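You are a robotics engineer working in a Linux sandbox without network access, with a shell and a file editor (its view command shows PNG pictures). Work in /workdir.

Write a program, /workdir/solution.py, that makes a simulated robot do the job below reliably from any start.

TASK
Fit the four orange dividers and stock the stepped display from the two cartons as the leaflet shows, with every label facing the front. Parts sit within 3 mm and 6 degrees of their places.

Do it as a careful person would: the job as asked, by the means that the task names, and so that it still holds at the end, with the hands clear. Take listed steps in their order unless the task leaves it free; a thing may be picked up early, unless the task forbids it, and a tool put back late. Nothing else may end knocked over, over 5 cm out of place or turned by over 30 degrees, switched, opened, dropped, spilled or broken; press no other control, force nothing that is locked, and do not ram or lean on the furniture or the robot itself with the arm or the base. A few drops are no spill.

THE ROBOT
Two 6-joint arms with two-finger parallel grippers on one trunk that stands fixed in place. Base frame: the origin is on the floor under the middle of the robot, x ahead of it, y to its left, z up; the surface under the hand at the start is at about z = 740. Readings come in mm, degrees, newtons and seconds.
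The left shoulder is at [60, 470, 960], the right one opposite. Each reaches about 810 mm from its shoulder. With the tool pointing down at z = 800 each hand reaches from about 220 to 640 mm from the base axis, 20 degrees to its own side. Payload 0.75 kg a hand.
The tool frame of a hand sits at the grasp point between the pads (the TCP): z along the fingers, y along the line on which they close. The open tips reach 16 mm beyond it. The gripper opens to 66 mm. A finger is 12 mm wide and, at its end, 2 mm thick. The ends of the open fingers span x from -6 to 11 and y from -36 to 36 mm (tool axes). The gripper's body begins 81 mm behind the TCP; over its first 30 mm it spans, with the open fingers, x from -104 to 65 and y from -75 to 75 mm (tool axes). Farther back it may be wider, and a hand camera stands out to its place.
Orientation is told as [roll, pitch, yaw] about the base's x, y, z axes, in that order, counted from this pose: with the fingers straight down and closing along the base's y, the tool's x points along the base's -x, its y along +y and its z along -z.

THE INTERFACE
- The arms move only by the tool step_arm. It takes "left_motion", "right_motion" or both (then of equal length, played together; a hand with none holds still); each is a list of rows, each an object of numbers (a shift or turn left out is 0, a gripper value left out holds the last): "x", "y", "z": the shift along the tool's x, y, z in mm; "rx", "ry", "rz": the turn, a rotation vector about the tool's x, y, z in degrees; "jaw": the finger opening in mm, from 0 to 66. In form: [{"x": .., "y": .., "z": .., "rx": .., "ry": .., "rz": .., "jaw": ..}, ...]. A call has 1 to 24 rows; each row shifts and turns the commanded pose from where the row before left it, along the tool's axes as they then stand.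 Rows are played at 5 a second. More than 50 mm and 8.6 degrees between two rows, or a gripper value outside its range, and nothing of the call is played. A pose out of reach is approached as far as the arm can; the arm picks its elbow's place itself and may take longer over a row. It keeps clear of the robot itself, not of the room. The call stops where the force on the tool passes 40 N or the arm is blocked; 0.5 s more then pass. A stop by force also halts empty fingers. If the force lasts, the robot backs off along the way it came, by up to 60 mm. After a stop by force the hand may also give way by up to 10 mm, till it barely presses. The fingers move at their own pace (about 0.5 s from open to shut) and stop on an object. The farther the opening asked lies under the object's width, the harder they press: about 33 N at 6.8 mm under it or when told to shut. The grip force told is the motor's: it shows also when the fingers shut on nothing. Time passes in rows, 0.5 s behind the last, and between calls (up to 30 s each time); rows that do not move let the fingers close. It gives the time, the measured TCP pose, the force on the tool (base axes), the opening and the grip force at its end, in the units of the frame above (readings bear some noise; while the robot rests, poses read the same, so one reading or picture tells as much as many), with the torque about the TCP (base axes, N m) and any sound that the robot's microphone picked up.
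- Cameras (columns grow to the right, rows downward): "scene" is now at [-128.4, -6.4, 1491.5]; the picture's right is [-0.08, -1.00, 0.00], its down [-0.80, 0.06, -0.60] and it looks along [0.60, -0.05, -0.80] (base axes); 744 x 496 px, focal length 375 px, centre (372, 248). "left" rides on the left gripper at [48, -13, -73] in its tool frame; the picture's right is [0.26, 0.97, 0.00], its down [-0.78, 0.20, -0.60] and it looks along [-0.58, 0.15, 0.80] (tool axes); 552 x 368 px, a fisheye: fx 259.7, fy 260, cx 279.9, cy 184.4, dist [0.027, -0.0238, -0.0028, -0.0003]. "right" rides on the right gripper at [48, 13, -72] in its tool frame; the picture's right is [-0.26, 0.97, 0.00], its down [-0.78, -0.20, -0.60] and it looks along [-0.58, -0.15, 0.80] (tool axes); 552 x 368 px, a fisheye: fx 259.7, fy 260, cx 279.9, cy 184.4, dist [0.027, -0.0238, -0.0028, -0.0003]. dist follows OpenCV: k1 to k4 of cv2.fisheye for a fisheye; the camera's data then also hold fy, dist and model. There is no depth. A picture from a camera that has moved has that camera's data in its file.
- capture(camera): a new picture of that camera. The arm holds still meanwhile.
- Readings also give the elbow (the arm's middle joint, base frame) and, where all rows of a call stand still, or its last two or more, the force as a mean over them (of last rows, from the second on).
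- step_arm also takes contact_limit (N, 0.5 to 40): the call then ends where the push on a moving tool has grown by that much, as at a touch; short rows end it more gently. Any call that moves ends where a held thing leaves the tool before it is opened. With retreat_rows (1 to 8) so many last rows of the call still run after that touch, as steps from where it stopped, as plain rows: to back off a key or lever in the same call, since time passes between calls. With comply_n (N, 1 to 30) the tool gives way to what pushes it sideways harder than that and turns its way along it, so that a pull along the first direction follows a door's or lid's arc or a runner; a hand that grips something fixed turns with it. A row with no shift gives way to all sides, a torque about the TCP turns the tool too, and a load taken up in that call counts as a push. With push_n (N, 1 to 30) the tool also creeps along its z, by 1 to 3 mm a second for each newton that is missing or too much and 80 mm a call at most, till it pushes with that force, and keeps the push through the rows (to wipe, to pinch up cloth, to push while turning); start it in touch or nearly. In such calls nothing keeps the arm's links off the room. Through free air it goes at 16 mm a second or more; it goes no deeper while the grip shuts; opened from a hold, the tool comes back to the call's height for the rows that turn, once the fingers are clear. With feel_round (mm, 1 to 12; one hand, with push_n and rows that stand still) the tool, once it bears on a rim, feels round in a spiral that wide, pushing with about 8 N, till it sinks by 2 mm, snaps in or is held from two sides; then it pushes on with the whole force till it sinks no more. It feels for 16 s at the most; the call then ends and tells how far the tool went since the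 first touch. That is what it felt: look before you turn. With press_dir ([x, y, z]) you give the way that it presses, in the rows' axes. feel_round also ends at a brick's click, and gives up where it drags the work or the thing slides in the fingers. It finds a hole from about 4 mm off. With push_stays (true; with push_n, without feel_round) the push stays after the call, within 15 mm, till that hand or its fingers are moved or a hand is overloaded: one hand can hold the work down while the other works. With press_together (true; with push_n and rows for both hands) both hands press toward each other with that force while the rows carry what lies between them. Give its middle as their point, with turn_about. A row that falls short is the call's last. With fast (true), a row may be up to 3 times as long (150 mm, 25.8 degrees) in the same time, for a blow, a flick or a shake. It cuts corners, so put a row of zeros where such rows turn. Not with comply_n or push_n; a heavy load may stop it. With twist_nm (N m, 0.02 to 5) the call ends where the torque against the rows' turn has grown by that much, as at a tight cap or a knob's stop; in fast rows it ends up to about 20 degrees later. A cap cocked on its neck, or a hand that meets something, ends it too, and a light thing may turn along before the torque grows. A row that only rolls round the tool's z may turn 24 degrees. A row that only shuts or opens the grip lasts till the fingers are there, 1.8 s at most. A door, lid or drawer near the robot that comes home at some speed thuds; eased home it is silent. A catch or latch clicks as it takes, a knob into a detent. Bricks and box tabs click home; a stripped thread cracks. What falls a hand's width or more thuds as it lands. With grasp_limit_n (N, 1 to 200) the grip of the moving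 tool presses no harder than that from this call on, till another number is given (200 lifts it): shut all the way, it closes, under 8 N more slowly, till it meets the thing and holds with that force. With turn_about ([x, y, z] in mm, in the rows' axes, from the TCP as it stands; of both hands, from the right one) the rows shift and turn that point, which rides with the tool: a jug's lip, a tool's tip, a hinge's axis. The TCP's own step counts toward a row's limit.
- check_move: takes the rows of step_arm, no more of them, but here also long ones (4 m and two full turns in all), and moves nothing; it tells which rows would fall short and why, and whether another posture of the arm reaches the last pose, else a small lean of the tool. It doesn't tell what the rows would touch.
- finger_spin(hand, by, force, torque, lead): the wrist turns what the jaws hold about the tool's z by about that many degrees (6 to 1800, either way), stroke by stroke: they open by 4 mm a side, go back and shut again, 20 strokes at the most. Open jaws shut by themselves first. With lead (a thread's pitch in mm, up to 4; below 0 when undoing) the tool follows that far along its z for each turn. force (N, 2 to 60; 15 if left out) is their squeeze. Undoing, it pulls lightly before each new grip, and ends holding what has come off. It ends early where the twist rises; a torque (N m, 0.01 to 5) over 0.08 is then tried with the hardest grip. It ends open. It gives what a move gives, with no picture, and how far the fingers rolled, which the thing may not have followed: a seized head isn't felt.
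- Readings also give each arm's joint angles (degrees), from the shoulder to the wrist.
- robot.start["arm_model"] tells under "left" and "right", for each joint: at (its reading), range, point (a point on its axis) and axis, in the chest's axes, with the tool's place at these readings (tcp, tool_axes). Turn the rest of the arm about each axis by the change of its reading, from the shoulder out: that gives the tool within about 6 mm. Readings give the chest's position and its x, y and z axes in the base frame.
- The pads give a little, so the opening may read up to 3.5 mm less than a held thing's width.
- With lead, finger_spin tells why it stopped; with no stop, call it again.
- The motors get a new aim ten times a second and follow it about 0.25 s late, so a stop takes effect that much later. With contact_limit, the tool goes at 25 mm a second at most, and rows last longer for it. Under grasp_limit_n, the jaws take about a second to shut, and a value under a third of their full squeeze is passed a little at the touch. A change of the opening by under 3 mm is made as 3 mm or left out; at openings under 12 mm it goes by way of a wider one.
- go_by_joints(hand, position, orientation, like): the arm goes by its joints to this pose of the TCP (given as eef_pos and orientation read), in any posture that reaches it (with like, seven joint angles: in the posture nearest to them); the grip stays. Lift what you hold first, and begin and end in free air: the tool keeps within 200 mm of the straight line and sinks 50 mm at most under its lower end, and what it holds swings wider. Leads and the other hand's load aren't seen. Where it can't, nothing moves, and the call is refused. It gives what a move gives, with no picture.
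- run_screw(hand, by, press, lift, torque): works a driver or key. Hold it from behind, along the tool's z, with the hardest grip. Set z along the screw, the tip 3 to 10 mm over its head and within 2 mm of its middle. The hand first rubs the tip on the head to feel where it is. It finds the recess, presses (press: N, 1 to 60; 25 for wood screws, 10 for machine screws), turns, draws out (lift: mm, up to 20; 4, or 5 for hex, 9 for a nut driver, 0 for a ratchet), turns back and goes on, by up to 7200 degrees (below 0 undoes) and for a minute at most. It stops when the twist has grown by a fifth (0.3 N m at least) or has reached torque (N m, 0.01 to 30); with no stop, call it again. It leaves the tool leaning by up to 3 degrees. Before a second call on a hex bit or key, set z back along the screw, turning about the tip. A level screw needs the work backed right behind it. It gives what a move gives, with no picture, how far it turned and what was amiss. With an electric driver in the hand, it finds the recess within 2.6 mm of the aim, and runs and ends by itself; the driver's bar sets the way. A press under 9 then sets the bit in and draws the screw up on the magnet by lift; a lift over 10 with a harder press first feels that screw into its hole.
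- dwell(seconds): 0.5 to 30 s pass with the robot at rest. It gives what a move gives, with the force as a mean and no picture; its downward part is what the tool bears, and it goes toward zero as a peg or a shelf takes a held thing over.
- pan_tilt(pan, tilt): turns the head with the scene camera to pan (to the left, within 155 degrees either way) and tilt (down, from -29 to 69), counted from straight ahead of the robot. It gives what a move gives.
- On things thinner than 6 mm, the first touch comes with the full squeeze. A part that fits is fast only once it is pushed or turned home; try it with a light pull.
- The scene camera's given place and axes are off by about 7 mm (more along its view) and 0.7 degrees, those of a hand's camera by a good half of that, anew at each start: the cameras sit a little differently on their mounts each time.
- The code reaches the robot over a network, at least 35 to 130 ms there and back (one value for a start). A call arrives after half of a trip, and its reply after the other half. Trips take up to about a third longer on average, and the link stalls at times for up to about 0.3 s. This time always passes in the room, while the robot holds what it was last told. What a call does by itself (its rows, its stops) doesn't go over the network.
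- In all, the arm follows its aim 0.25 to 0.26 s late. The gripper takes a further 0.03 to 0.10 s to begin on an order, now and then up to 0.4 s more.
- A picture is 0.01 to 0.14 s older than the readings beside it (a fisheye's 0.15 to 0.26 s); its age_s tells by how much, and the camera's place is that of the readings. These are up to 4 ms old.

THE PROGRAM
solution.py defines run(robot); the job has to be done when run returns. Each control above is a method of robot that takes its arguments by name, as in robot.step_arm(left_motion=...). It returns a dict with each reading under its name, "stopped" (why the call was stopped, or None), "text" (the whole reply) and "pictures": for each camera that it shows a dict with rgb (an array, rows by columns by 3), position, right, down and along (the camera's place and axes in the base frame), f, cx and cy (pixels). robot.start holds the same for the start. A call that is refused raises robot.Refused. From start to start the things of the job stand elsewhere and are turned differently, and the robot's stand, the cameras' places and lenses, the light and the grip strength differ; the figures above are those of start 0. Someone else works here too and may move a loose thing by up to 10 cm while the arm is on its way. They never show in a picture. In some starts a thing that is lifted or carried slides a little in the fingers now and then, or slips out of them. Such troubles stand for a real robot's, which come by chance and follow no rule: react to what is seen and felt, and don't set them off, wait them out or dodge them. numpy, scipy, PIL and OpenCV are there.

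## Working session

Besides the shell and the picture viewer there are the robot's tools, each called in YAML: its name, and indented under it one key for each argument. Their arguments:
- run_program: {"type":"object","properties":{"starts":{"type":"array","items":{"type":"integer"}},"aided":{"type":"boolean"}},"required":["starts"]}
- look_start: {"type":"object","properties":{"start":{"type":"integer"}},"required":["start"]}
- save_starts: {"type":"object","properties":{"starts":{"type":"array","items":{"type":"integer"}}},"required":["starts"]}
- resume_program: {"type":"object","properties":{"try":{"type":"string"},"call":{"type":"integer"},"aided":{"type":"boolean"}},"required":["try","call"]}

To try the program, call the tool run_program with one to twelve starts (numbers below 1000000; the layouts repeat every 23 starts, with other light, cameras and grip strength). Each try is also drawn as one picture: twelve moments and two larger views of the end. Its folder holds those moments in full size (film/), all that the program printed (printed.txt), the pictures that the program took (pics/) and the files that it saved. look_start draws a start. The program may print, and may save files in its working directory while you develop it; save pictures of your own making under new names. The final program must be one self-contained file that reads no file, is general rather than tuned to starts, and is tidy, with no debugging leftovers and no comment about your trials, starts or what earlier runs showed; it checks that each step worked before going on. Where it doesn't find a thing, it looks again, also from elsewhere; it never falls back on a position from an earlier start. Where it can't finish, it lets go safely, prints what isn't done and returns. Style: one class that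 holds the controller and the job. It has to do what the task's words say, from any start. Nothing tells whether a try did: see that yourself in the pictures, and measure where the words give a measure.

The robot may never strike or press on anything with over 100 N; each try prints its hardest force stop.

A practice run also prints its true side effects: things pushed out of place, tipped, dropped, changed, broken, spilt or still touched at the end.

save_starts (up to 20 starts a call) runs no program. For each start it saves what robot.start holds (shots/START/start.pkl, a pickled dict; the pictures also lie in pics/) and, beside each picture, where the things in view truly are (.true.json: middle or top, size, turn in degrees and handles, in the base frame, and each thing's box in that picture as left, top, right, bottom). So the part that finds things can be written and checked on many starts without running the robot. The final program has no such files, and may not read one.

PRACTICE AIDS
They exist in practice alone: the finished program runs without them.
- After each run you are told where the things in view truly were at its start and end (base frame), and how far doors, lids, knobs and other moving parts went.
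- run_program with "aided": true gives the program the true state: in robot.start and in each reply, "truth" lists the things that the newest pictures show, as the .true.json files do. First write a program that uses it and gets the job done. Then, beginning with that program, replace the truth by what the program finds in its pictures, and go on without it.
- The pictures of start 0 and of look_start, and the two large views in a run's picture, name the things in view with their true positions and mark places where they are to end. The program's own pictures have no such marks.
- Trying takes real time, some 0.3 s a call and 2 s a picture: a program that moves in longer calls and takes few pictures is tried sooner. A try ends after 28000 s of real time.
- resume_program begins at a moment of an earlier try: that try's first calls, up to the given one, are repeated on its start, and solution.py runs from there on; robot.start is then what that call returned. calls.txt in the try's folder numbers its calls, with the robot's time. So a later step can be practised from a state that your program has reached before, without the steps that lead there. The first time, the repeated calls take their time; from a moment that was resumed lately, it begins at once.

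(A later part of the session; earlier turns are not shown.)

```bash
cd /workdir; ls w; wc -l w/p*.py; ls runs | tail -20
```

```text
a.png
armfit.py
b.png
ba2.pkl
ba4a.pkl
ba4b.pkl
ba4g1.6.pkl
ba4g2.2.pkl
base.py
cal.pkl
cala.pkl
calb.pkl
cls.pkl
dba.py
dba2.py
dba3.py
dev.py
disp3.py
disp4.py
dry.py
e1.py
e2.py
e3.py
e4.py
e5.py
e6.py
e7.py
e8.py
e9.py
fing.pkl
fing.py
fing2.py
geo.py
kin.py
km.py
l1.png
lay.pkl
lay.py
leaf.py
leaf2.py
lv096.png
lv101.png
lv105.png
m0.png
m12.png
m16.png
m4.png
m8.png
mask_left.npy
mask_right.npy
mk.sh
mo.py
mont.py
o.txt
o1.txt
old_p2_models.txt
p.png
p1_geom.py
p2_models.py
p2_sheet.py
p2_tail.py
p3_see.py
p4_fit.py
p4_survey.py
p5_arm.py
p6_plan.py
p7_robot.py
p8_job.py
plot.py
poses005.pkl
prod.pkl
prod.py
rec.py
recal.pkl
recal.py
rel.py
res.py
see.py
sfm.py
sub.py
sv.py
svd.py
svt.py
svtruea.pkl
svtrueb.pkl
t.py
t2.py
tex.py
tr.py
zoom.py
  170 w/p1_geom.py
   94 w/p2_models.py
   38 w/p2_sheet.py
   14 w/p2_tail.py
  151 w/p3_see.py
  191 w/p4_fit.py
  137 w/p4_survey.py
  106 w/p5_arm.py
   47 w/p6_plan.py
  297 w/p7_robot.py
  365 w/p8_job.py
   13 w/plot.py
   82 w/prod.py
 1705 total
013_start0
014_start0
015_start1
015_start12
015_start16
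015_start19
015_start2
015_start22
015_start3
015_start4
015_start7
015_start9
016_start16
016_start22
016_start3
016_start7
017_start16
017_start22
017_start3
017_start7
```

```bash
cd /workdir/w; cat p8_job.py
```

```text
    # -------------------------------------------------------------- looking at a thing

    def on_display(self, thing):
        spot = carry(inverse(self.display.pose), thing.pose[:3, 3])
        return np.all((DISPLAY.low < spot)[:2] & (spot < DISPLAY.high)[:2])

    def look(self, hand, thing, span, any_heading=False):
        """Finds a standing thing in a new picture; tells whether it is where it was thought to be."""
        view = self.snap(hand)
        shelved = self.on_display(thing)
        if shelved:
            fit([view], [self.display], [], self.obstacles(), (3, 2, 2))
        found = locate(view, thing, self.obstacles(), span, 0.4 if shelved and thing.shape is not DIVIDER else 1.5, any_heading)
        if found.match < 0.3 and found.label < 0.65:
            return False
        if any_heading:
            thing.known = found.label > 0.6 or not thing.shape.labels
        thing.pose = found.pose
        if thing.shape.period == 180 or thing.shape is CAN and any_heading:
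            toward = thing.pose[:3, 3] - shoulder(hand)
            if (thing.pose[:3, 0] @ toward if thing.shape is CAN else thing.pose[0, 0]) < 0:
                thing.pose = turned(thing.pose, 180)
        return True

    def viewpoints(self, thing):
        """Hands and poses from which to see a thing, each with its cost and the spots on the thing that it sees."""
        form, scenery = thing.shape, self.obstacles()
        sides = ring(np.arange(0, 360, 15), 1, 1)
        spots = np.array([(*side * form.high[:2], form.high[2] * share) for side in sides for share in (0.2, 0.35, 0.5)])
        normals = np.repeat(np.c_[sides, np.zeros(len(sides))], 3, 0)
        if form in (BOX, DIVIDER):
            spots[:, 2], normals[:] = form.high[2], Z
        spots, normals = carry(thing.pose, spots), normals @ thing.pose[:3, :3].T
        middle, out = carry(thing.pose, form.middle), []
        for hand, mount in MOUNTS.items():
            for azimuth, pitch, distance in spread(range(-100, 101, 20), (-10, 0, 12, 28, 44), (150, 185, 220)):
                tool = tool_pose((0, 0, 0), azimuth, pitch)
                eye = middle - distance * (tool @ mount)[:3, 2]
                tool = shifted(tool, eye - (tool @ mount)[:3, 3])
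                cost = self.strain(hand, tool) / 4 + distance / 300 + max(0, pitch - 12) / 25 + 0.2 * self.arms[hand].parked
                if np.isfinite(cost):
                    facing = (normals * unit(eye - spots)).sum(1) > 0.35
                    clear = cast(eye, unit(spots - eye), scenery)[0] > norm(spots - eye) - 8
                    out.append(Record(hand=hand, tool=tool, cost=cost, sees=facing & clear))
        return out, 1 - 0.6 * normals[:, 0]

    def inspect(self, thing, span=15):
        """Looks at a thing from above and from several sides, till its place and its front are known."""
        options, interest = self.viewpoints(thing)
        seen = False
        for _ in range(4):
            options.sort(key=lambda option: option.cost - 1.5 * (option.sees @ interest / 20) ** 0.5)
            while options and self.clearance(options[0].hand, joints_for(options[0].hand, options[0].tool),
                                             OPEN, self.obstacles()) < 16:
                options.pop(0)
            if not options:
                break
            best = options.pop(0)
            self.visit(best.hand, best.tool, OPEN)
            seen = self.look(best.hand, thing, min(span, 8) if seen else span, any_heading=not thing.known) or seen
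            if seen and thing.known:
                break
            interest = interest * np.where(best.sees, 0.15, 1)
        if not seen:
            raise Trouble(f'the {thing.shape.name} is not where it was')

    def watch_load(self, hand, standing=False):
        """Sees how the held thing sits in the fingers.

        Its swing about the grip is hard to see, so that is measured against a picture in which it still stands.
        """
        thing, view = self.arms[hand].held, self.snap(hand)
        thing.pose = view.tool @ thing.in_hand
        scenery = self.obstacles(thing)
        if self.on_display(thing):
            fit([view], [self.display], [], scenery + [thing], (3, 2, 2))
        if standing:
            seen, axis = locate_held(view, thing, scenery), view.tool[:3, 1]
            swing = axis * (difference(seen.pose, thing.pose)[3:] @ axis)
            thing.skew = inverse(seen.pose) @ nudged(seen.pose, np.r_[0, 0, 0, swing], carry(seen.pose, thing.grasp.spot))
            thing.expected = seen.match
        else:
            thing.pose = thing.pose @ inverse(thing.skew)
            seen = locate_held(view, thing, scenery, thing.expected)
        thing.pose = seen.pose @ thing.skew
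        thing.in_hand = inverse(view.tool) @ thing.pose

    # -------------------------------------------------------------- planning

    def stations(self, thing):
        """Poses on the free table at which a thing can be set down and taken anew."""
        spots = [(x, y, TABLE) for x in (280, 340, 400) for y in range(-300, 301, 75)]
        others = [self.display] + self.obstacles(thing)[2:]
        spots = [spot for spot in spots if gaps(spot + Z[None] * 10, others, 200)[0] > 45 + norm(thing.shape.high[:2])]
        return [] if thing.shape is DIVIDER else [pose(spot, Z * turn) for spot in spots for turn in range(-180, 180, 20)]

    def room(self, hand, thing, tool, grasp, jaw):
        """The least gap between the hand and other things as it comes to a thing or leaves it."""
        poses = np.array([tool, backed(tool, grasp, STAND_OFF / 2), backed(tool, grasp), shifted(tool, Z * LIFT / 2)])
        return min(self.clearance(hand, joints, jaw, self.obstacles(thing)) for joints in joints_for(hand, poses))

    def opening(self, hand, thing, tool, grasp):
        """The opening that keeps the fingers farthest from both the thing and its neighbours."""
        jaws = np.minimum(grasp.width + np.array([10, 14, 18, 24]), OPEN)
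        return max(jaws, key=lambda jaw: min((jaw - grasp.width) / 2, self.room(hand, thing, tool, grasp, jaw) + jaw / 100))

    def plan(self, thing, goal, direct=True):
        """The first leg of the cheapest way to take a thing to its goal, directly or by a station on the table."""
        form = thing.shape
        frames = np.array([thing.pose, goal] + self.stations(thing))
        options = [(hand, grasp) for hand in SIDES for grasp in form.grasps]
        costs = np.full((len(frames), len(options)), np.inf)
        for rows in (slice(2), slice(2, None)):
            for hand, columns in zip(SIDES, np.split(np.arange(len(options)), 2)):
                useful = np.isfinite(costs[:2, columns]).any(0) | (rows.stop == 2)
                strains = self.strain(hand, frames[rows, None, None] @ form.tools[useful]) @ (1, 0.25, 0.25)
                costs[rows, columns[useful]] = strains + np.array([grasp.cost / 2 for grasp in form.grasps])[useful]
        useful = np.flatnonzero(np.isfinite(costs[:2]).any(0))
        options, costs, checked = [options[k] for k in useful], costs[:, useful], set()
        while options:
            first, second = costs[0] + costs[1:], costs[1] + costs[1:]
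            totals = first.min(1) + np.r_[0 if direct else np.inf, second[1:].min(1) + 1.5]
            best = totals.argmin()
            if not np.isfinite(totals[best]):
                break
            there, onward = first[best].argmin(), second[best].argmin()
            fresh = {(0, there), (best + 1, there)} | ({(best + 1, onward), (1, onward)} if best else set())
            if fresh <= checked:
                hand, grasp = options[there]
                return Record(thing=thing, hand=hand, grasp=grasp, target=frames[best + 1], last=not best, cost=totals[best])
            for row, column in fresh - checked:
                hand, grasp = options[column]
                gap = self.room(hand, thing, frames[row] @ grasp.tool, grasp, grasp.width + 11)
                costs[row, column] += np.inf if gap < 2.5 else max(0, 11 - gap) ** 2 / 35
            checked |= fresh
        return None

    # -------------------------------------------------------------- taking and setting down

    def pick(self, hand, thing, grasp):
        arm, form = self.arms[hand], thing.shape
        tool = thing.pose @ grasp.tool
        self.visit(hand, backed(tool, grasp), self.opening(hand, thing, tool, grasp))
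        if not self.look(hand, thing, 7):
            raise Trouble(f'the {form.name} is not where it was')
        tool = thing.pose @ grasp.tool
        self.glide(hand, backed(tool, grasp, 0.6 * STAND_OFF), stride=7)
        for again in range(4):
            self.glide(hand, backed(tool, grasp, 8), tool, stride=5 if again else 8)
            miss = difference(self.tool(hand), tool)[:3] @ tool[:3, :3]
            self.trace('reach', miss.round(1))  # DEV
            if np.all(np.abs(miss) < (2.5, 1.5, 2.5)):
                break
        self.send(hand, [], 0, rest=7, grasp_limit_n=form.squeeze)
        if abs(arm.jaw - grasp.width + 1.5) > (6 if grasp.width > 10 else 2.2):
            raise Trouble(f'the fingers closed to {arm.jaw} mm on the {form.name}')
        here = self.tool(hand)
        arm.held, thing.in_hand = thing, inverse(here) @ thing.pose
        thing.in_hand[1, 3] -= carry(thing.in_hand, grasp.spot)[1]
        thing.grasp, thing.origin = grasp, thing.pose
        self.watch_load(hand, standing=True)
        self.glide(hand, shifted(here, Z * LIFT / 2), pulled_in(hand, shifted(here, Z * LIFT)), rest=0)

    def holding(self, hand, grasp, target):
        """The tool pose that sets the held thing upright on the target, or leaning where the hand has no room for that."""
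        thing, planned = self.arms[hand].held, target @ grasp.tool
        exact, jaw = target @ inverse(thing.in_hand), self.arms[hand].jaw + 10
        wanted = min(self.room(hand, thing, planned, grasp, jaw) - 2, 6)
        for share in (0, 0.25, 0.5, 0.75, 1):
            tool = nudged(exact, np.r_[0, 0, 0, share * difference(exact, planned)[3:] * [1, 1, 0]], target[:3, 3])
            tool[2, 3] += target[2, 3] + thing.shape.low[2] - carry(tool @ thing.in_hand, thing.shape.corners)[:, 2].min()
            if np.isfinite(self.strain(hand, tool)) and self.room(hand, thing, tool, grasp, jaw) > wanted:
                break
        return tool

    def miss(self, hand, target):
        """How far the foot of the held thing is from the target."""
        return (target - self.tool(hand) @ self.arms[hand].held.in_hand)[:3, 3]

    def hover(self, hand, grasp, target, height, tolerance):
        """Lowers the held thing to just over the target, again and again till it comes to rest there."""
        tool = self.holding(hand, grasp, target)
        aim = shifted(tool @ self.arms[hand].held.in_hand, Z * height)
        for hop in range(16):
            self.glide(hand, *(shifted(tool, Z * (height + rise)) for rise in (7, 0)), stride=4.6)
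            miss = self.miss(hand, aim)
            self.trace('hop', miss.round(1), difference(self.tool(hand), tool)[3:].round(1))  # DEV
            if norm(miss[:2]) < tolerance + 0.07 * hop and abs(miss[2]) < 1.3 + 0.07 * hop:
                return tool
        raise Trouble(f'the {hand} arm does not come to rest over the place')

    def put(self, hand, grasp, target, tolerance):
        """Sets the held thing down, or into its slot, once it is seen to hang right over the target."""
        thing, planned = self.arms[hand].held, target @ grasp.tool
        slot = SLOT_DEPTH + 4 if thing.shape is DIVIDER else 0
        self.visit(hand, pulled_in(hand, shifted(planned, Z * LIFT)))
        self.glide(hand, shifted(planned, Z * (slot + 14)), rest=3)
        self.watch_load(hand)
        for _ in range(4):
            if slot:
                self.seat(hand, self.holding(hand, grasp, target))
            else:
                self.hover(hand, grasp, target, 2, tolerance)
            self.send(hand, [], rest=1)
            self.watch_load(hand)
            miss = self.miss(hand, target)
            self.trace('miss', miss.round(1))  # DEV
            if miss[2] > -4.5 and (lean(thing.pose) < 5 if slot else norm(miss[:2]) < 2 * tolerance):
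                break
        self.release(hand, grasp, target)

    def seat(self, hand, tool):
        """Lowers a divider, and lifts it again till it sinks into its slot."""
        target, offset = tool @ self.arms[hand].held.in_hand, np.zeros(3)
        self.glide(hand, shifted(tool, Z * (SLOT_DEPTH + 6)), stride=4, free=False)
        for hop in range(14):
            rises = SLOT_DEPTH + np.array([7, 2, -7][hop == 0:])
            self.glide(hand, *(shifted(tool, offset + Z * rise) for rise in rises), stride=4.6, free=False)
            miss = self.miss(hand, target)
            self.trace('hop', miss.round(1), difference(self.tool(hand), tool)[3:].round(1))  # DEV
            if -miss[2] < SLOT_DEPTH - 3:
                self.glide(hand, shifted(tool, offset / 2 - Z * 4), stride=4, free=False)
                self.trace('seat', self.miss(hand, target).round(1))  # DEV
                if self.miss(hand, target)[2] > -4.5:
                    return
            offset[:2] += 0.5 * miss[:2]
        raise Trouble('the divider does not go into its slot')

    def release(self, hand, grasp, target):
        arm = self.arms[hand]
        thing, here = arm.held, self.tool(hand)
        left_at = here @ thing.in_hand
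        thing.pose = pose((*left_at[:2, 3], target[2, 3]), Z * heading(left_at))
        self.send(hand, [], self.opening(hand, thing, here, grasp), rest=3)
        arm.held = None
        self.glide(hand, backed(here, grasp), rest=3)

    # -------------------------------------------------------------- the job

    def is_home(self, thing, place, tolerance):
        """Whether a thing is within so many millimetres and twice as many degrees of a place; a slot guides its divider."""
        off = difference(self.display.pose @ place.pose, thing.pose)
        tolerance = 4 if thing.shape is DIVIDER else tolerance
        return norm(off[:2]) < tolerance and abs(off[2]) < 3 and abs(wrapped(off[5], thing.shape.period)) < 2 * tolerance

    def choose(self, place):
        """Gives the place one of the free things of its kind, so that the others can reach their places too."""
        places = [other for other in self.places if other.shape is place.shape and other.thing is None]
        taken = [other.thing for other in self.places]
        free = [thing for thing in self.things if thing.shape is place.shape and thing not in taken]
        if not free:
            raise Trouble(f'no {place.shape.name} is in sight')
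        costs = np.zeros((len(places), len(free)))
        for row, column in np.ndindex(costs.shape if len(free) > 1 else (0, 0)):
            leg = self.plan(free[column], self.display.pose @ places[row].pose)
            costs[row, column] = (leg.cost if leg else 30) * (1.5 if places[row] is place else 1) - 100 * (places[row] is place)
        pairs = dict(zip(*linear_sum_assignment(costs)))
        place.thing = free[pairs[places.index(place)]]

    def make_room(self, thing):
        """Plans to set aside a neighbour that may keep the hand from a thing."""
        taken = [place.thing for place in self.places]
        near = [other for other in self.things if hasattr(other.shape, 'grasps') and other not in taken
                and norm(other.pose[:2, 3] - thing.pose[:2, 3]) < 150]
        for other in sorted(near, key=lambda other: other.pose[0, 3] / 2 + norm(other.pose[:2, 3] - thing.pose[:2, 3])
                            - other.shape.high[2]):
            place = next(place for place in self.places if place.shape is other.shape and place.thing is None)
            if leg := self.plan(other, self.display.pose @ place.pose, direct=False):
                return leg
        raise Trouble(f'the {thing.shape.name} cannot be brought to its place')

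    def fill(self, place):
        """Brings a thing to the place, and takes it up again till it is seen to stand there exactly."""
        if place.thing is None:
            self.choose(place)
        thing, correction, misses = place.thing, np.zeros(6), 0
        for _ in range(9):
            if not thing.known:
                self.inspect(thing)
            if self.is_home(thing, place, min(1.3 + 0.25 * misses, 2.3)):
                thing.home = True
                return
            goal = self.display.pose @ place.pose
            leg = self.plan(thing, nudged(goal, correction)) or self.make_room(thing)
            self.trace('leg', leg)  # DEV
            self.pick(leg.hand, leg.thing, leg.grasp)
            self.put(leg.hand, leg.grasp, leg.target, 0.7 if leg.last else 6)
            if leg.last:
                if thing.shape is not DIVIDER or not self.look(leg.hand, thing, 5):
                    self.inspect(thing, 7)
                correction += np.clip(difference(thing.pose, goal), -3, 3) * [0.5, 0.5, 0, 0, 0, 0.5] * (thing.shape is not DIVIDER)
                misses += 1
        raise Trouble(f'the {place.shape.name} does not stay in its place')

    def list_places(self):
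        """The places in the leaflet's order, and within each of its steps the farthest first."""
        def distance(place):
            return min(norm((self.display.pose @ place.pose)[:2, 3] - shoulder(hand)[:2]) for hand in SIDES)

        steps = [[Record(shape=form, pose=pose(spot), thing=None, troubles=0) for form, *spot in step] for step in STEPS]
        self.places = [place for step in steps for place in sorted(step, key=distance, reverse=True)]

    def open_places(self):
        return [place for place in self.places if not (place.thing and place.thing.home)]

    def recheck(self):
        """Looks once more at everything in the display that nothing lies on."""
        for place in self.places:
            covered = any(np.allclose(other.pose[:3, 3], place.pose[:3, 3] + Z * BOX.high[2], atol=1) for other in self.places)
            if place.thing and place.thing.home and not covered:
                place.thing.home = False
                self.inspect(place.thing, 7)
                place.thing.home = self.is_home(place.thing, place, 2.6)

    def let_go(self, hand):
        """Puts back what the hand still holds, and takes the hand clear."""
        arm = self.arms[hand]
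        thing = arm.held
        if thing and arm.jaw > thing.grasp.width - (8 if thing.grasp.width > 10 else 3):
            self.glide(hand, pulled_in(hand, shifted(self.tool(hand), Z * 25)), free=False)
            self.put(hand, thing.grasp, thing.origin, 6)
        elif not arm.parked:
            here, arm.held = self.tool(hand), None
            self.things = [other for other in self.things if other is not thing]
            self.send(hand, [], min(max(arm.jaw + 12, 30), OPEN), rest=3)
            self.glide(hand, pulled_in(hand, shifted(here @ pose(-20 * Z), Z * 30)), free=False)
        self.park(hand)

    def work(self):
        """Fills the places in their order; after any trouble it frees the hands and surveys the table anew."""
        checked = fresh = False
        for _ in range(60):
            waiting = [place for place in self.open_places() if place.troubles < 5]
            if not waiting and checked:
                return
            try:
                if not fresh:
                    for hand in SIDES:
                        self.let_go(hand)
                    self.survey()
                    fresh = True
                if waiting:
                    checked = False
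                    self.fill(waiting[0])
                else:
                    self.recheck()
                    checked = True
            except Trouble as trouble:
                print(f'Looking again: {trouble}.')
                fresh = False
                for place in waiting[:1]:
                    place.troubles += 1

    def run(self):
        self.find_display()
        self.survey(close=False)
        for hand in SIDES:
            self.calibrate(hand)
        self.list_places()
        self.work()
        for hand in SIDES:
            self.let_go(hand)
        for place in self.open_places():
            print(f'Not done: the {place.shape.name} at {place.pose[:2, 3]} in the display.')
```

```bash
cd /workdir/w; cat p1_geom.py p2_models.py p2_tail.py; head -c 1200 p2_sheet.py
```

```text
import base64

import cv2
import numpy as np
from scipy.optimize import linear_sum_assignment
from scipy.sparse.csgraph import dijkstra
from scipy.spatial import ConvexHull
from scipy.spatial.transform import Rotation


class Record:
    """A bundle of named values."""

    def __init__(self, **values):
        vars(self).update(values)


# ------------------------------------------------------------------ poses (mm, degrees)

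X, Y, Z = np.eye(3)


def pose(place=(0, 0, 0), turn=(0, 0, 0)):
    """4x4 pose from a place and a rotation vector or matrix."""
    turn = np.asarray(turn, float)
    out = np.eye(4)
    out[:3, :3] = turn if turn.ndim == 2 else cv2.Rodrigues(np.radians(turn))[0]
    out[:3, 3] = place
    return out


def inverse(frame):
    return pose(-frame[:3, 3] @ frame[:3, :3], frame[:3, :3].T)


def carry(frame, points):
    return points @ frame[:3, :3].T + frame[:3, 3]


def shifted(frame, shift):
    return pose(frame[:3, 3] + shift, frame[:3, :3])


def nudged(frame, step, pivot=None):
    """The frame shifted by step[:3] and turned by step[3:] about the pivot, in world axes."""
    pivot = frame[:3, 3] if pivot is None else pivot
    return pose(pivot + step[:3], step[3:]) @ shifted(frame, -pivot)


def difference(start, goal):
    """The step for which nudged(start, step) is the goal."""
    turn = Rotation.from_matrix(goal[:3, :3] @ start[:3, :3].T).as_rotvec(degrees=True)
    return np.concatenate([goal[:3, 3] - start[:3, 3], turn])


def between(start, goal, share):
    return nudged(start, difference(start, goal) * share)


def heading(frame):
    return np.degrees(np.arctan2(frame[1, 0], frame[0, 0]))


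def lean(frame):
    return np.degrees(np.arccos(np.clip(frame[2, 2], -1, 1)))


def wrapped(angle, period=360):
    return (angle + period / 2) % period - period / 2


def norm(vectors):
    return np.linalg.norm(vectors, axis=-1)


def unit(vectors):
    return vectors / (norm(vectors)[..., None] + 1e-12)


# ------------------------------------------------------------------ shapes made of convex solids


def block(xs, ys, zs):
    return np.array([(x, y, z) for x in xs for y in ys for z in zs], float)


def ring(angles, deep, wide, squareness=2.0):
    """Points of an oval; angle 0 is its front, on the -x side."""
    c, s = np.cos(np.radians(angles)), np.sin(np.radians(angles))
    radius = (np.abs(c / deep) ** squareness + np.abs(s / wide) ** squareness) ** (-1 / squareness)
    return np.stack([-c * radius, -s * radius], -1)


def drum(*levels):
    """Corners of a round solid; each level is its height and the arguments of ring."""
    angles = np.arange(5, 360, 10)
    return np.vstack([np.c_[ring(angles, *size), np.full(len(angles), z)] for z, *size in levels])


def shape(parts, spacing=3.0, shaded=False):
    """Face planes and edge samples of convex solids, each given as (corners, colour).

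    The outline of a shaded shape may look lighter or darker than what is behind it.
    """
    planes, samples = [], []
    for index, (corners, _) in enumerate(parts):
        hull = ConvexHull(corners)
        faces = hull.equations
        planes.append(faces[np.unique(faces.round(3) + 0.0, axis=0, return_index=True)[1]])
        for face, (triangle, neighbours) in enumerate(zip(hull.simplices, hull.neighbors)):
            for opposite, other in enumerate(neighbours):
                a, b = corners[np.delete(triangle, opposite)]
                count = round(norm(b - a) / spacing + 0.3)
                if other > face and count and faces[face, :3] @ faces[other, :3] < 0.9995:
                    rest = np.r_[(b - a) / count, faces[face, :3], faces[other, :3], index]
                    points = a + np.outer((np.arange(count) + 0.5) / count, b - a)
                    samples.append(np.c_[points, np.tile(rest, (count, 1))])
    samples = np.vstack(samples)
    corners = np.vstack([part[0] for part in parts])
    low, high = corners.min(0), corners.max(0)
    return Record(parts=parts, planes=np.vstack(planes).astype(np.float32),
                  firsts=np.cumsum([0] + [len(p) for p in planes[:-1]]),
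                  colours=np.array([part[1] for part in parts], float),
                  edge=samples[:, :3], along=samples[:, 3:6], sides=samples[:, 6:12].reshape(-1, 2, 3),
                  owner=samples[:, 12].astype(int), corners=corners, low=low, high=high,
                  middle=(low + high) / 2, radius=norm(corners - (low + high) / 2).max(), shaded=shaded, labels=[])


def cast(origin, rays, things):
    """For each ray the distance to the first hit, the thing, its solid and its colour."""
    depth = np.full(len(rays), np.inf)
    which, solid = np.full((2, len(rays)), -1)
    colour = np.tile(WALL, (len(rays), 1))
    for index, thing in enumerate(things):
        form = thing.shape
        start, ways = carry(inverse(thing.pose), origin), rays @ thing.pose[:3, :3]
        ends = (np.array([form.low, form.high])[:, None] - start) / np.where(ways == 0, 1e-9, ways)
        near = np.flatnonzero(np.maximum(ends.min(0).max(1), 0) < ends.max(0).min(1) + 1)
        if not len(near):
            continue
        slope = ways[near].astype(np.float32) @ form.planes[:, :3].T
        slope[slope == 0] = 1e-9
        reach = -(form.planes @ np.r_[start, 1]).astype(np.float32) / slope
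        enter = np.maximum.reduceat(np.where(slope < 0, reach, -np.inf), form.firsts, axis=1)
        leave = np.minimum.reduceat(np.where(slope > 0, reach, np.inf), form.firsts, axis=1)
        enter[(enter > leave) | (enter <= 0)] = np.inf
        first, distance = enter.argmin(1), enter.min(1)
        closer = distance < depth[near]
        hit = near[closer]
        depth[hit], which[hit], solid[hit] = distance[closer], index, first[closer]
        colour[hit] = form.colours[first[closer]]
    return depth, which, solid, colour


def gaps(points, things, far=40.0):
    """How far each point is from the nearest of the things, up to far; negative inside."""
    gap = np.full(len(points), far)
    low, high = points.min(0) - far, points.max(0) + far
    for thing in things:
        form = thing.shape
        middle = carry(thing.pose, form.middle)
        if norm(middle - np.clip(middle, low, high)) > form.radius:
            continue
        local = (points - thing.pose[:3, 3]) @ thing.pose[:3, :3]
        outside = np.maximum(np.maximum(form.low - local, local - form.high), 0)
        near = np.flatnonzero(np.einsum('nk,nk->n', outside, outside) < far ** 2)
        if len(near):
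            height = local[near].astype(np.float32) @ form.planes[:, :3].T + form.planes[:, 3]
            gap[near] = np.minimum(gap[near], np.maximum.reduceat(height, form.firsts, axis=1).min(1))
    return gap


# ------------------------------------------------------------------ what the things look like

TABLE = 740.0
LENS_RADIUS, GAMMA = 272, 2.4
WHITE, WALL, WOOD, BLACK = (1, 1, 1), (0.82, 0.82, 0.78), (0.75, 0.62, 0.47), (0.17, 0.17, 0.17)
TEAL, YELLOW, SLATE = (0.22, 0.47, 0.52), (0.98, 0.92, 0.5), (0.42, 0.46, 0.5)
ORANGE, CARD, PALE = (0.85, 0.3, 0.15), (0.62, 0.46, 0.3), (0.93, 0.91, 0.9)
SAGE, BLUE, MINT, PLUM = (0.5, 0.63, 0.38), (0.4, 0.7, 0.95), (0.85, 0.92, 0.6), (0.45, 0.3, 0.48)

# Display frame: the middle of its front bottom edge, x into its depth, y to the left.
FRONT, BACK = (48.6, 10.9), (136.2, 44.7)
SLOTS, SLOT_DEPTH = (31.7, -126.3), 12.5


def display_shape():
    inner = (-212.8, 212.8)
    parts = [(block(xs, inner, (0, top)), WHITE) for xs, top in (
        ((0, 9.3), 24.4), ((9.3, 87.6), FRONT[1]), ((87.6, 97), 58.2),
        ((97, 175.1), BACK[1]), ((175.1, 184.7), 118.1))]
    for ys in ((212.8, 222.3), (-222.3, -212.8)):
        parts += [(block((0, 87.6), ys, (0, 38.5)), WHITE), (block((87.6, 184.7), ys, (0, 72.5)), WHITE)]
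    for x, low, high, inset in ((0, -0.8, 24.4, 2.6), (87.6, 45, 58.2, 0.9), (175.1, 77.6, 118.1, 0)):
        parts.append((block((x - 0.05, x), inner, (low, high)), TEAL))
        for y in (123.4, -46.8, -170.4) if inset else ():
            parts.append((block((x - 0.1, x - 0.05), (y - 19.1, y + 19.1), (low + inset, high - inset)), YELLOW))
    for y in SLOTS:
        for (x, floor), top in ((FRONT, 24), (BACK, 58.1)):
            parts.append((block((x - 38.6, x + 38.6), (y - 6.45, y + 6.45), (floor, top)), SLATE))
            parts.append((block((x - 35.8, x + 35.8), (y - 3.9, y + 3.9), (top, top + 0.03)), BLACK))
    return shape(parts, 4)


def finger_shape(side):
    tip = np.array([(6.1, 0, 17.2), (-3.9, 0, 17.3), (5.6, 2, 18.2), (-6, 2, 17), (13, 7, -35), (16.2, 24.2, -33.6),
                    (-29.4, 7.1, -54), (-30, 26, -53), (1.6, 7.1, -53.2)])
    root = np.array([(x, y, z) for y in (8.1, 26.3) for x, z in (
        (12, -33), (20.6, -39.5), (24.5, -44.5), (25, -49.8), (16, -60), (12.5, -79.4), (-30, -80), (-33.8, -56.6))])
    return shape([(tip * [1, side, 1], BLACK), (root * [1, side, 1], BLACK)], 2)


def rest_shape():
    return shape([(block((-40, 40), (-95, 95), (0, 4)), CARD)]
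                 + [(block((-38, 38), (y - 6, y + 6), (4, 24)), CARD) for y in (-75, -25, 25, 75)], 4)


def carton_shape():
    xs, ys = (-135, 135), (-100, 100)
    return shape([(block(xs, ys, (0, 4)), CARD)]
                 + [(block(wall, ys, (0, 35)), CARD) for wall in ((-135, -131), (131, 135))]
                 + [(block(xs, wall, (0, 35)), CARD) for wall in ((-100, -96), (96, 100))], 5)


DISPLAY, REST, CARTON = display_shape(), rest_shape(), carton_shape()
DIVIDER = shape([(block((-34, 34), (-2, 2), (0, 48)), ORANGE)], 2, True)
# The table, the leaflet's shelf, the leaflet, and the shelf's shadow.
FURNITURE = shape([(block((-320, 450), (-690, 690), (-30, 0)), WOOD), (block((245, 420), (-305, 305), (130, 155)), WHITE),
                   (block((270, 420), (-230, 230), (155, 500)), WHITE), (block((190, 450), (-340, 340), (-1, 0.1)), CARD)], 100)
# The room that the robot keeps for its own base.
BASE = Record(shape=shape([(block((-300, 210), (-700, 700), (700, 828)), BLACK)], 200), pose=pose())
TALC = shape([(drum((3, 20, 34, 3.1), (6, 23.9, 35, 3.1), (125.3, 23.9, 35, 3.1), (140.2, 15.5, 22.9, 2.7)), PALE),
              (drum((140.2, 20, 20), (146.3, 20, 20)), SAGE), (drum((146.3, 22.1, 22.1), (166.6, 22.1, 22.1)), SAGE)], 2.5, True)
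CAN = shape([(drum((2, 24.4, 24.4), (127.7, 24.4, 24.4)), BLACK)], 2.5, True)
GEL = shape([(drum((3, 25.9, 25.9), (91.9, 25.9, 25.9), (115.5, 12.7, 12.7)), BLUE),
             (drum((115.5, 12, 12), (119.3, 12, 12)), PALE), (drum((119.3, 14.9, 14.9), (136.1, 14.9, 14.9)), PALE)], 2.5, True)
TUB = shape([(drum((3, 25.6, 25.6), (6, 27.7, 27.7), (54.5, 27.7, 27.7), (68.2, 22.1, 22.1)), PALE),
             (drum((68.2, 23, 23), (73.9, 23, 23)), PALE), (drum((73.9, 25.5, 25.5), (85.5, 25.5, 25.5)), PALE)], 2.5, True)
GLUE = shape([(drum((2.2, 15, 19.2), (5, 16.2, 21.6), (64, 16.2, 21.6), (75.2, 8.9, 8.9)), PALE),
              (drum((75.2, 9.7, 9.7), (91.1, 9.7, 9.7)), PALE),
              (drum((91.1, 7.9, 7.9), (96.5, 6.5, 6.5), (108.9, 2.3, 2.3)), PALE)], 2.5, True)
BOX = shape([(block(xs, (-72.8, 72.8), zs), colour) for xs, zs, colour in (
    ((-19.9, 19.9), (0, 4.3), PLUM), ((-19.9, 19.9), (4.3, 34), MINT), ((-19.9, -15.4), (34, 34.03), PLUM))], 2.5, True)
FINGERS = {side: finger_shape(side) for side in (1, -1)}
MOUNTS = {'left': pose((48, -13, -71.7), (-31.2, -24.02, 72.44)),
          'right': pose((48, 13, -71.7), (-25.76, -33.46, 100.77))}


def wrapper(size, angles, heights):
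    """The points of a label that is wrapped round an oval, about one to the millimetre."""
    count = round(np.radians(angles[1] - angles[0]) * (size[0] + size[1]) / 2)
    line = ring(np.linspace(*angles, count), *size)
    return np.array([np.c_[line, np.full(count, z)] for z in range(heights[1], heights[0], -1)])


def panel(corner, down, rows):
    """The points of a flat label as wide as the toothpaste box."""
    return corner - Y * np.arange(142)[:, None] + down * np.arange(rows)[:, None, None]


LABEL_POINTS = ((TALC, wrapper((23.9, 35, 3.1), (-58, 58), (6, 120))), (CAN, wrapper((24.4, 24.4), (-75, 55), (7, 83))),
                (GEL, wrapper((25.9, 25.9), (-95, 95), (6, 76))), (TUB, wrapper((27.7, 27.7), (-85, 150), (8, 56))),
                (GLUE, wrapper((16.2, 21.6), (-80, 80), (6, 52))),
                (BOX, panel((18.5, 70.5, 34), -X, 38)), (BOX, panel((-19.9, 70.5, 32.5), -Z, 30)))


def attach_labels():
    sheet = cv2.imdecode(np.frombuffer(base64.b64decode(LABEL_SHEET), np.uint8), cv2.IMREAD_GRAYSCALE)
    for form, points in LABEL_POINTS:
        rows, columns = points.shape[:2]
        normals = unit(np.cross(np.gradient(points, axis=0), np.gradient(points, axis=1)))
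        form.labels.append(Record(points=points, normals=normals, ink=sheet[:rows, :columns] / 255))
        if form is CAN:
            form.labels.append(Record(points=points * [-1, -1, 1], normals=normals * [-1, -1, 1], ink=form.labels[0].ink))
        sheet = sheet[rows:]


attach_labels()
# The labels one below the other, a pixel to each of their points, as a WebP picture.
LABEL_SHEET = """
UklGRpYMAABXRUJQVlA4IIoMAAAwVgCdASqQAKYBPsFYpkynpSQiqhQLSPAYCWludGBoeRom2aSErujj6V0TnesA409rkNmqjfUQi3G4j5o5XlBUpwPQZE/+
djLTTp91i38w8yYPDFOnH9TqgIWk//tUAiOrPlcnxk5gIWgkkC3GbGGopBxnvBJeVShk+4sfDFSJ39prBbcFIoI6uC/TmFFq8UGg0r0W6AdHdE2ftT/74opO
IYFO9WPx2Fq5U1OvbvOntyGa7qjfoT2580QtC2wywDxDdJpUkFhRGOdxAbxyQc64FW5RJINtxRFmkyWrKFhS2U5GCRcxmaAc0Re5ZLsowr7Im5DxKAuhQYzy
1EODC3cxrEkRrVmmA05Aj8ekQqelepMZaqRHLnZCYtnub991FH6TekhqSn6XYguof3ZjGR2YJ1r3zgu6ms9q5EC1feuw5fVY9+VhKGct7DpG+IOiXMknjRfp
TERFrtmdDdLnDQI75OTOb+tpNEu5cEsDQHUBUe+5c28wpyIO+9Ten3XZOnjdCknH46tQ7yFPufxT5jqhhdrCv1FIt9QAuS16fOj0Zon58860bQ8mhopsid3z
+kt2Yc2HV8mE2Tin6Eh45mhJavMtWtc/bOSdtr/aVdgX2SDEXfADkguvk3xvyG0PMR7UTv7Xv7p7lItKiQLi3cHl+bYFRgbElgZeN8kZ7I9qjLnMajHsEi1J
mxJGeJ7RwTUZx+5N6LavOSAbAzHbXXhhnihkdM59d3XRL7ZkS3FZVNgM4xh04PcMjajLHN73nJSLq9DS2+WmZukMEViJ1IJOMtmSOX9VwuzBhh4id2Z8qT7W
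7F3OI31Pl1TRabXTprZ8R6Yz5Rch978XDsm/X/1ZmZGgknej3PO4V62NTd+qcXuQAsPxEDom8/CzvzVye3VBSshAfPTrs5beEF1QPLoT2gy3M/cfvuVcwADz
AdaZJsZdsKbli2eQZDHod1kHgv5EvEv7X6LfKOc7XimhhygcAQCSrRirrdjvDFeh4evHlYYvndewtFC+hMq/70Tl31W6CUSTArxbIE5Kav12DzJGt/Gr++k2
CbSPJKQ
```

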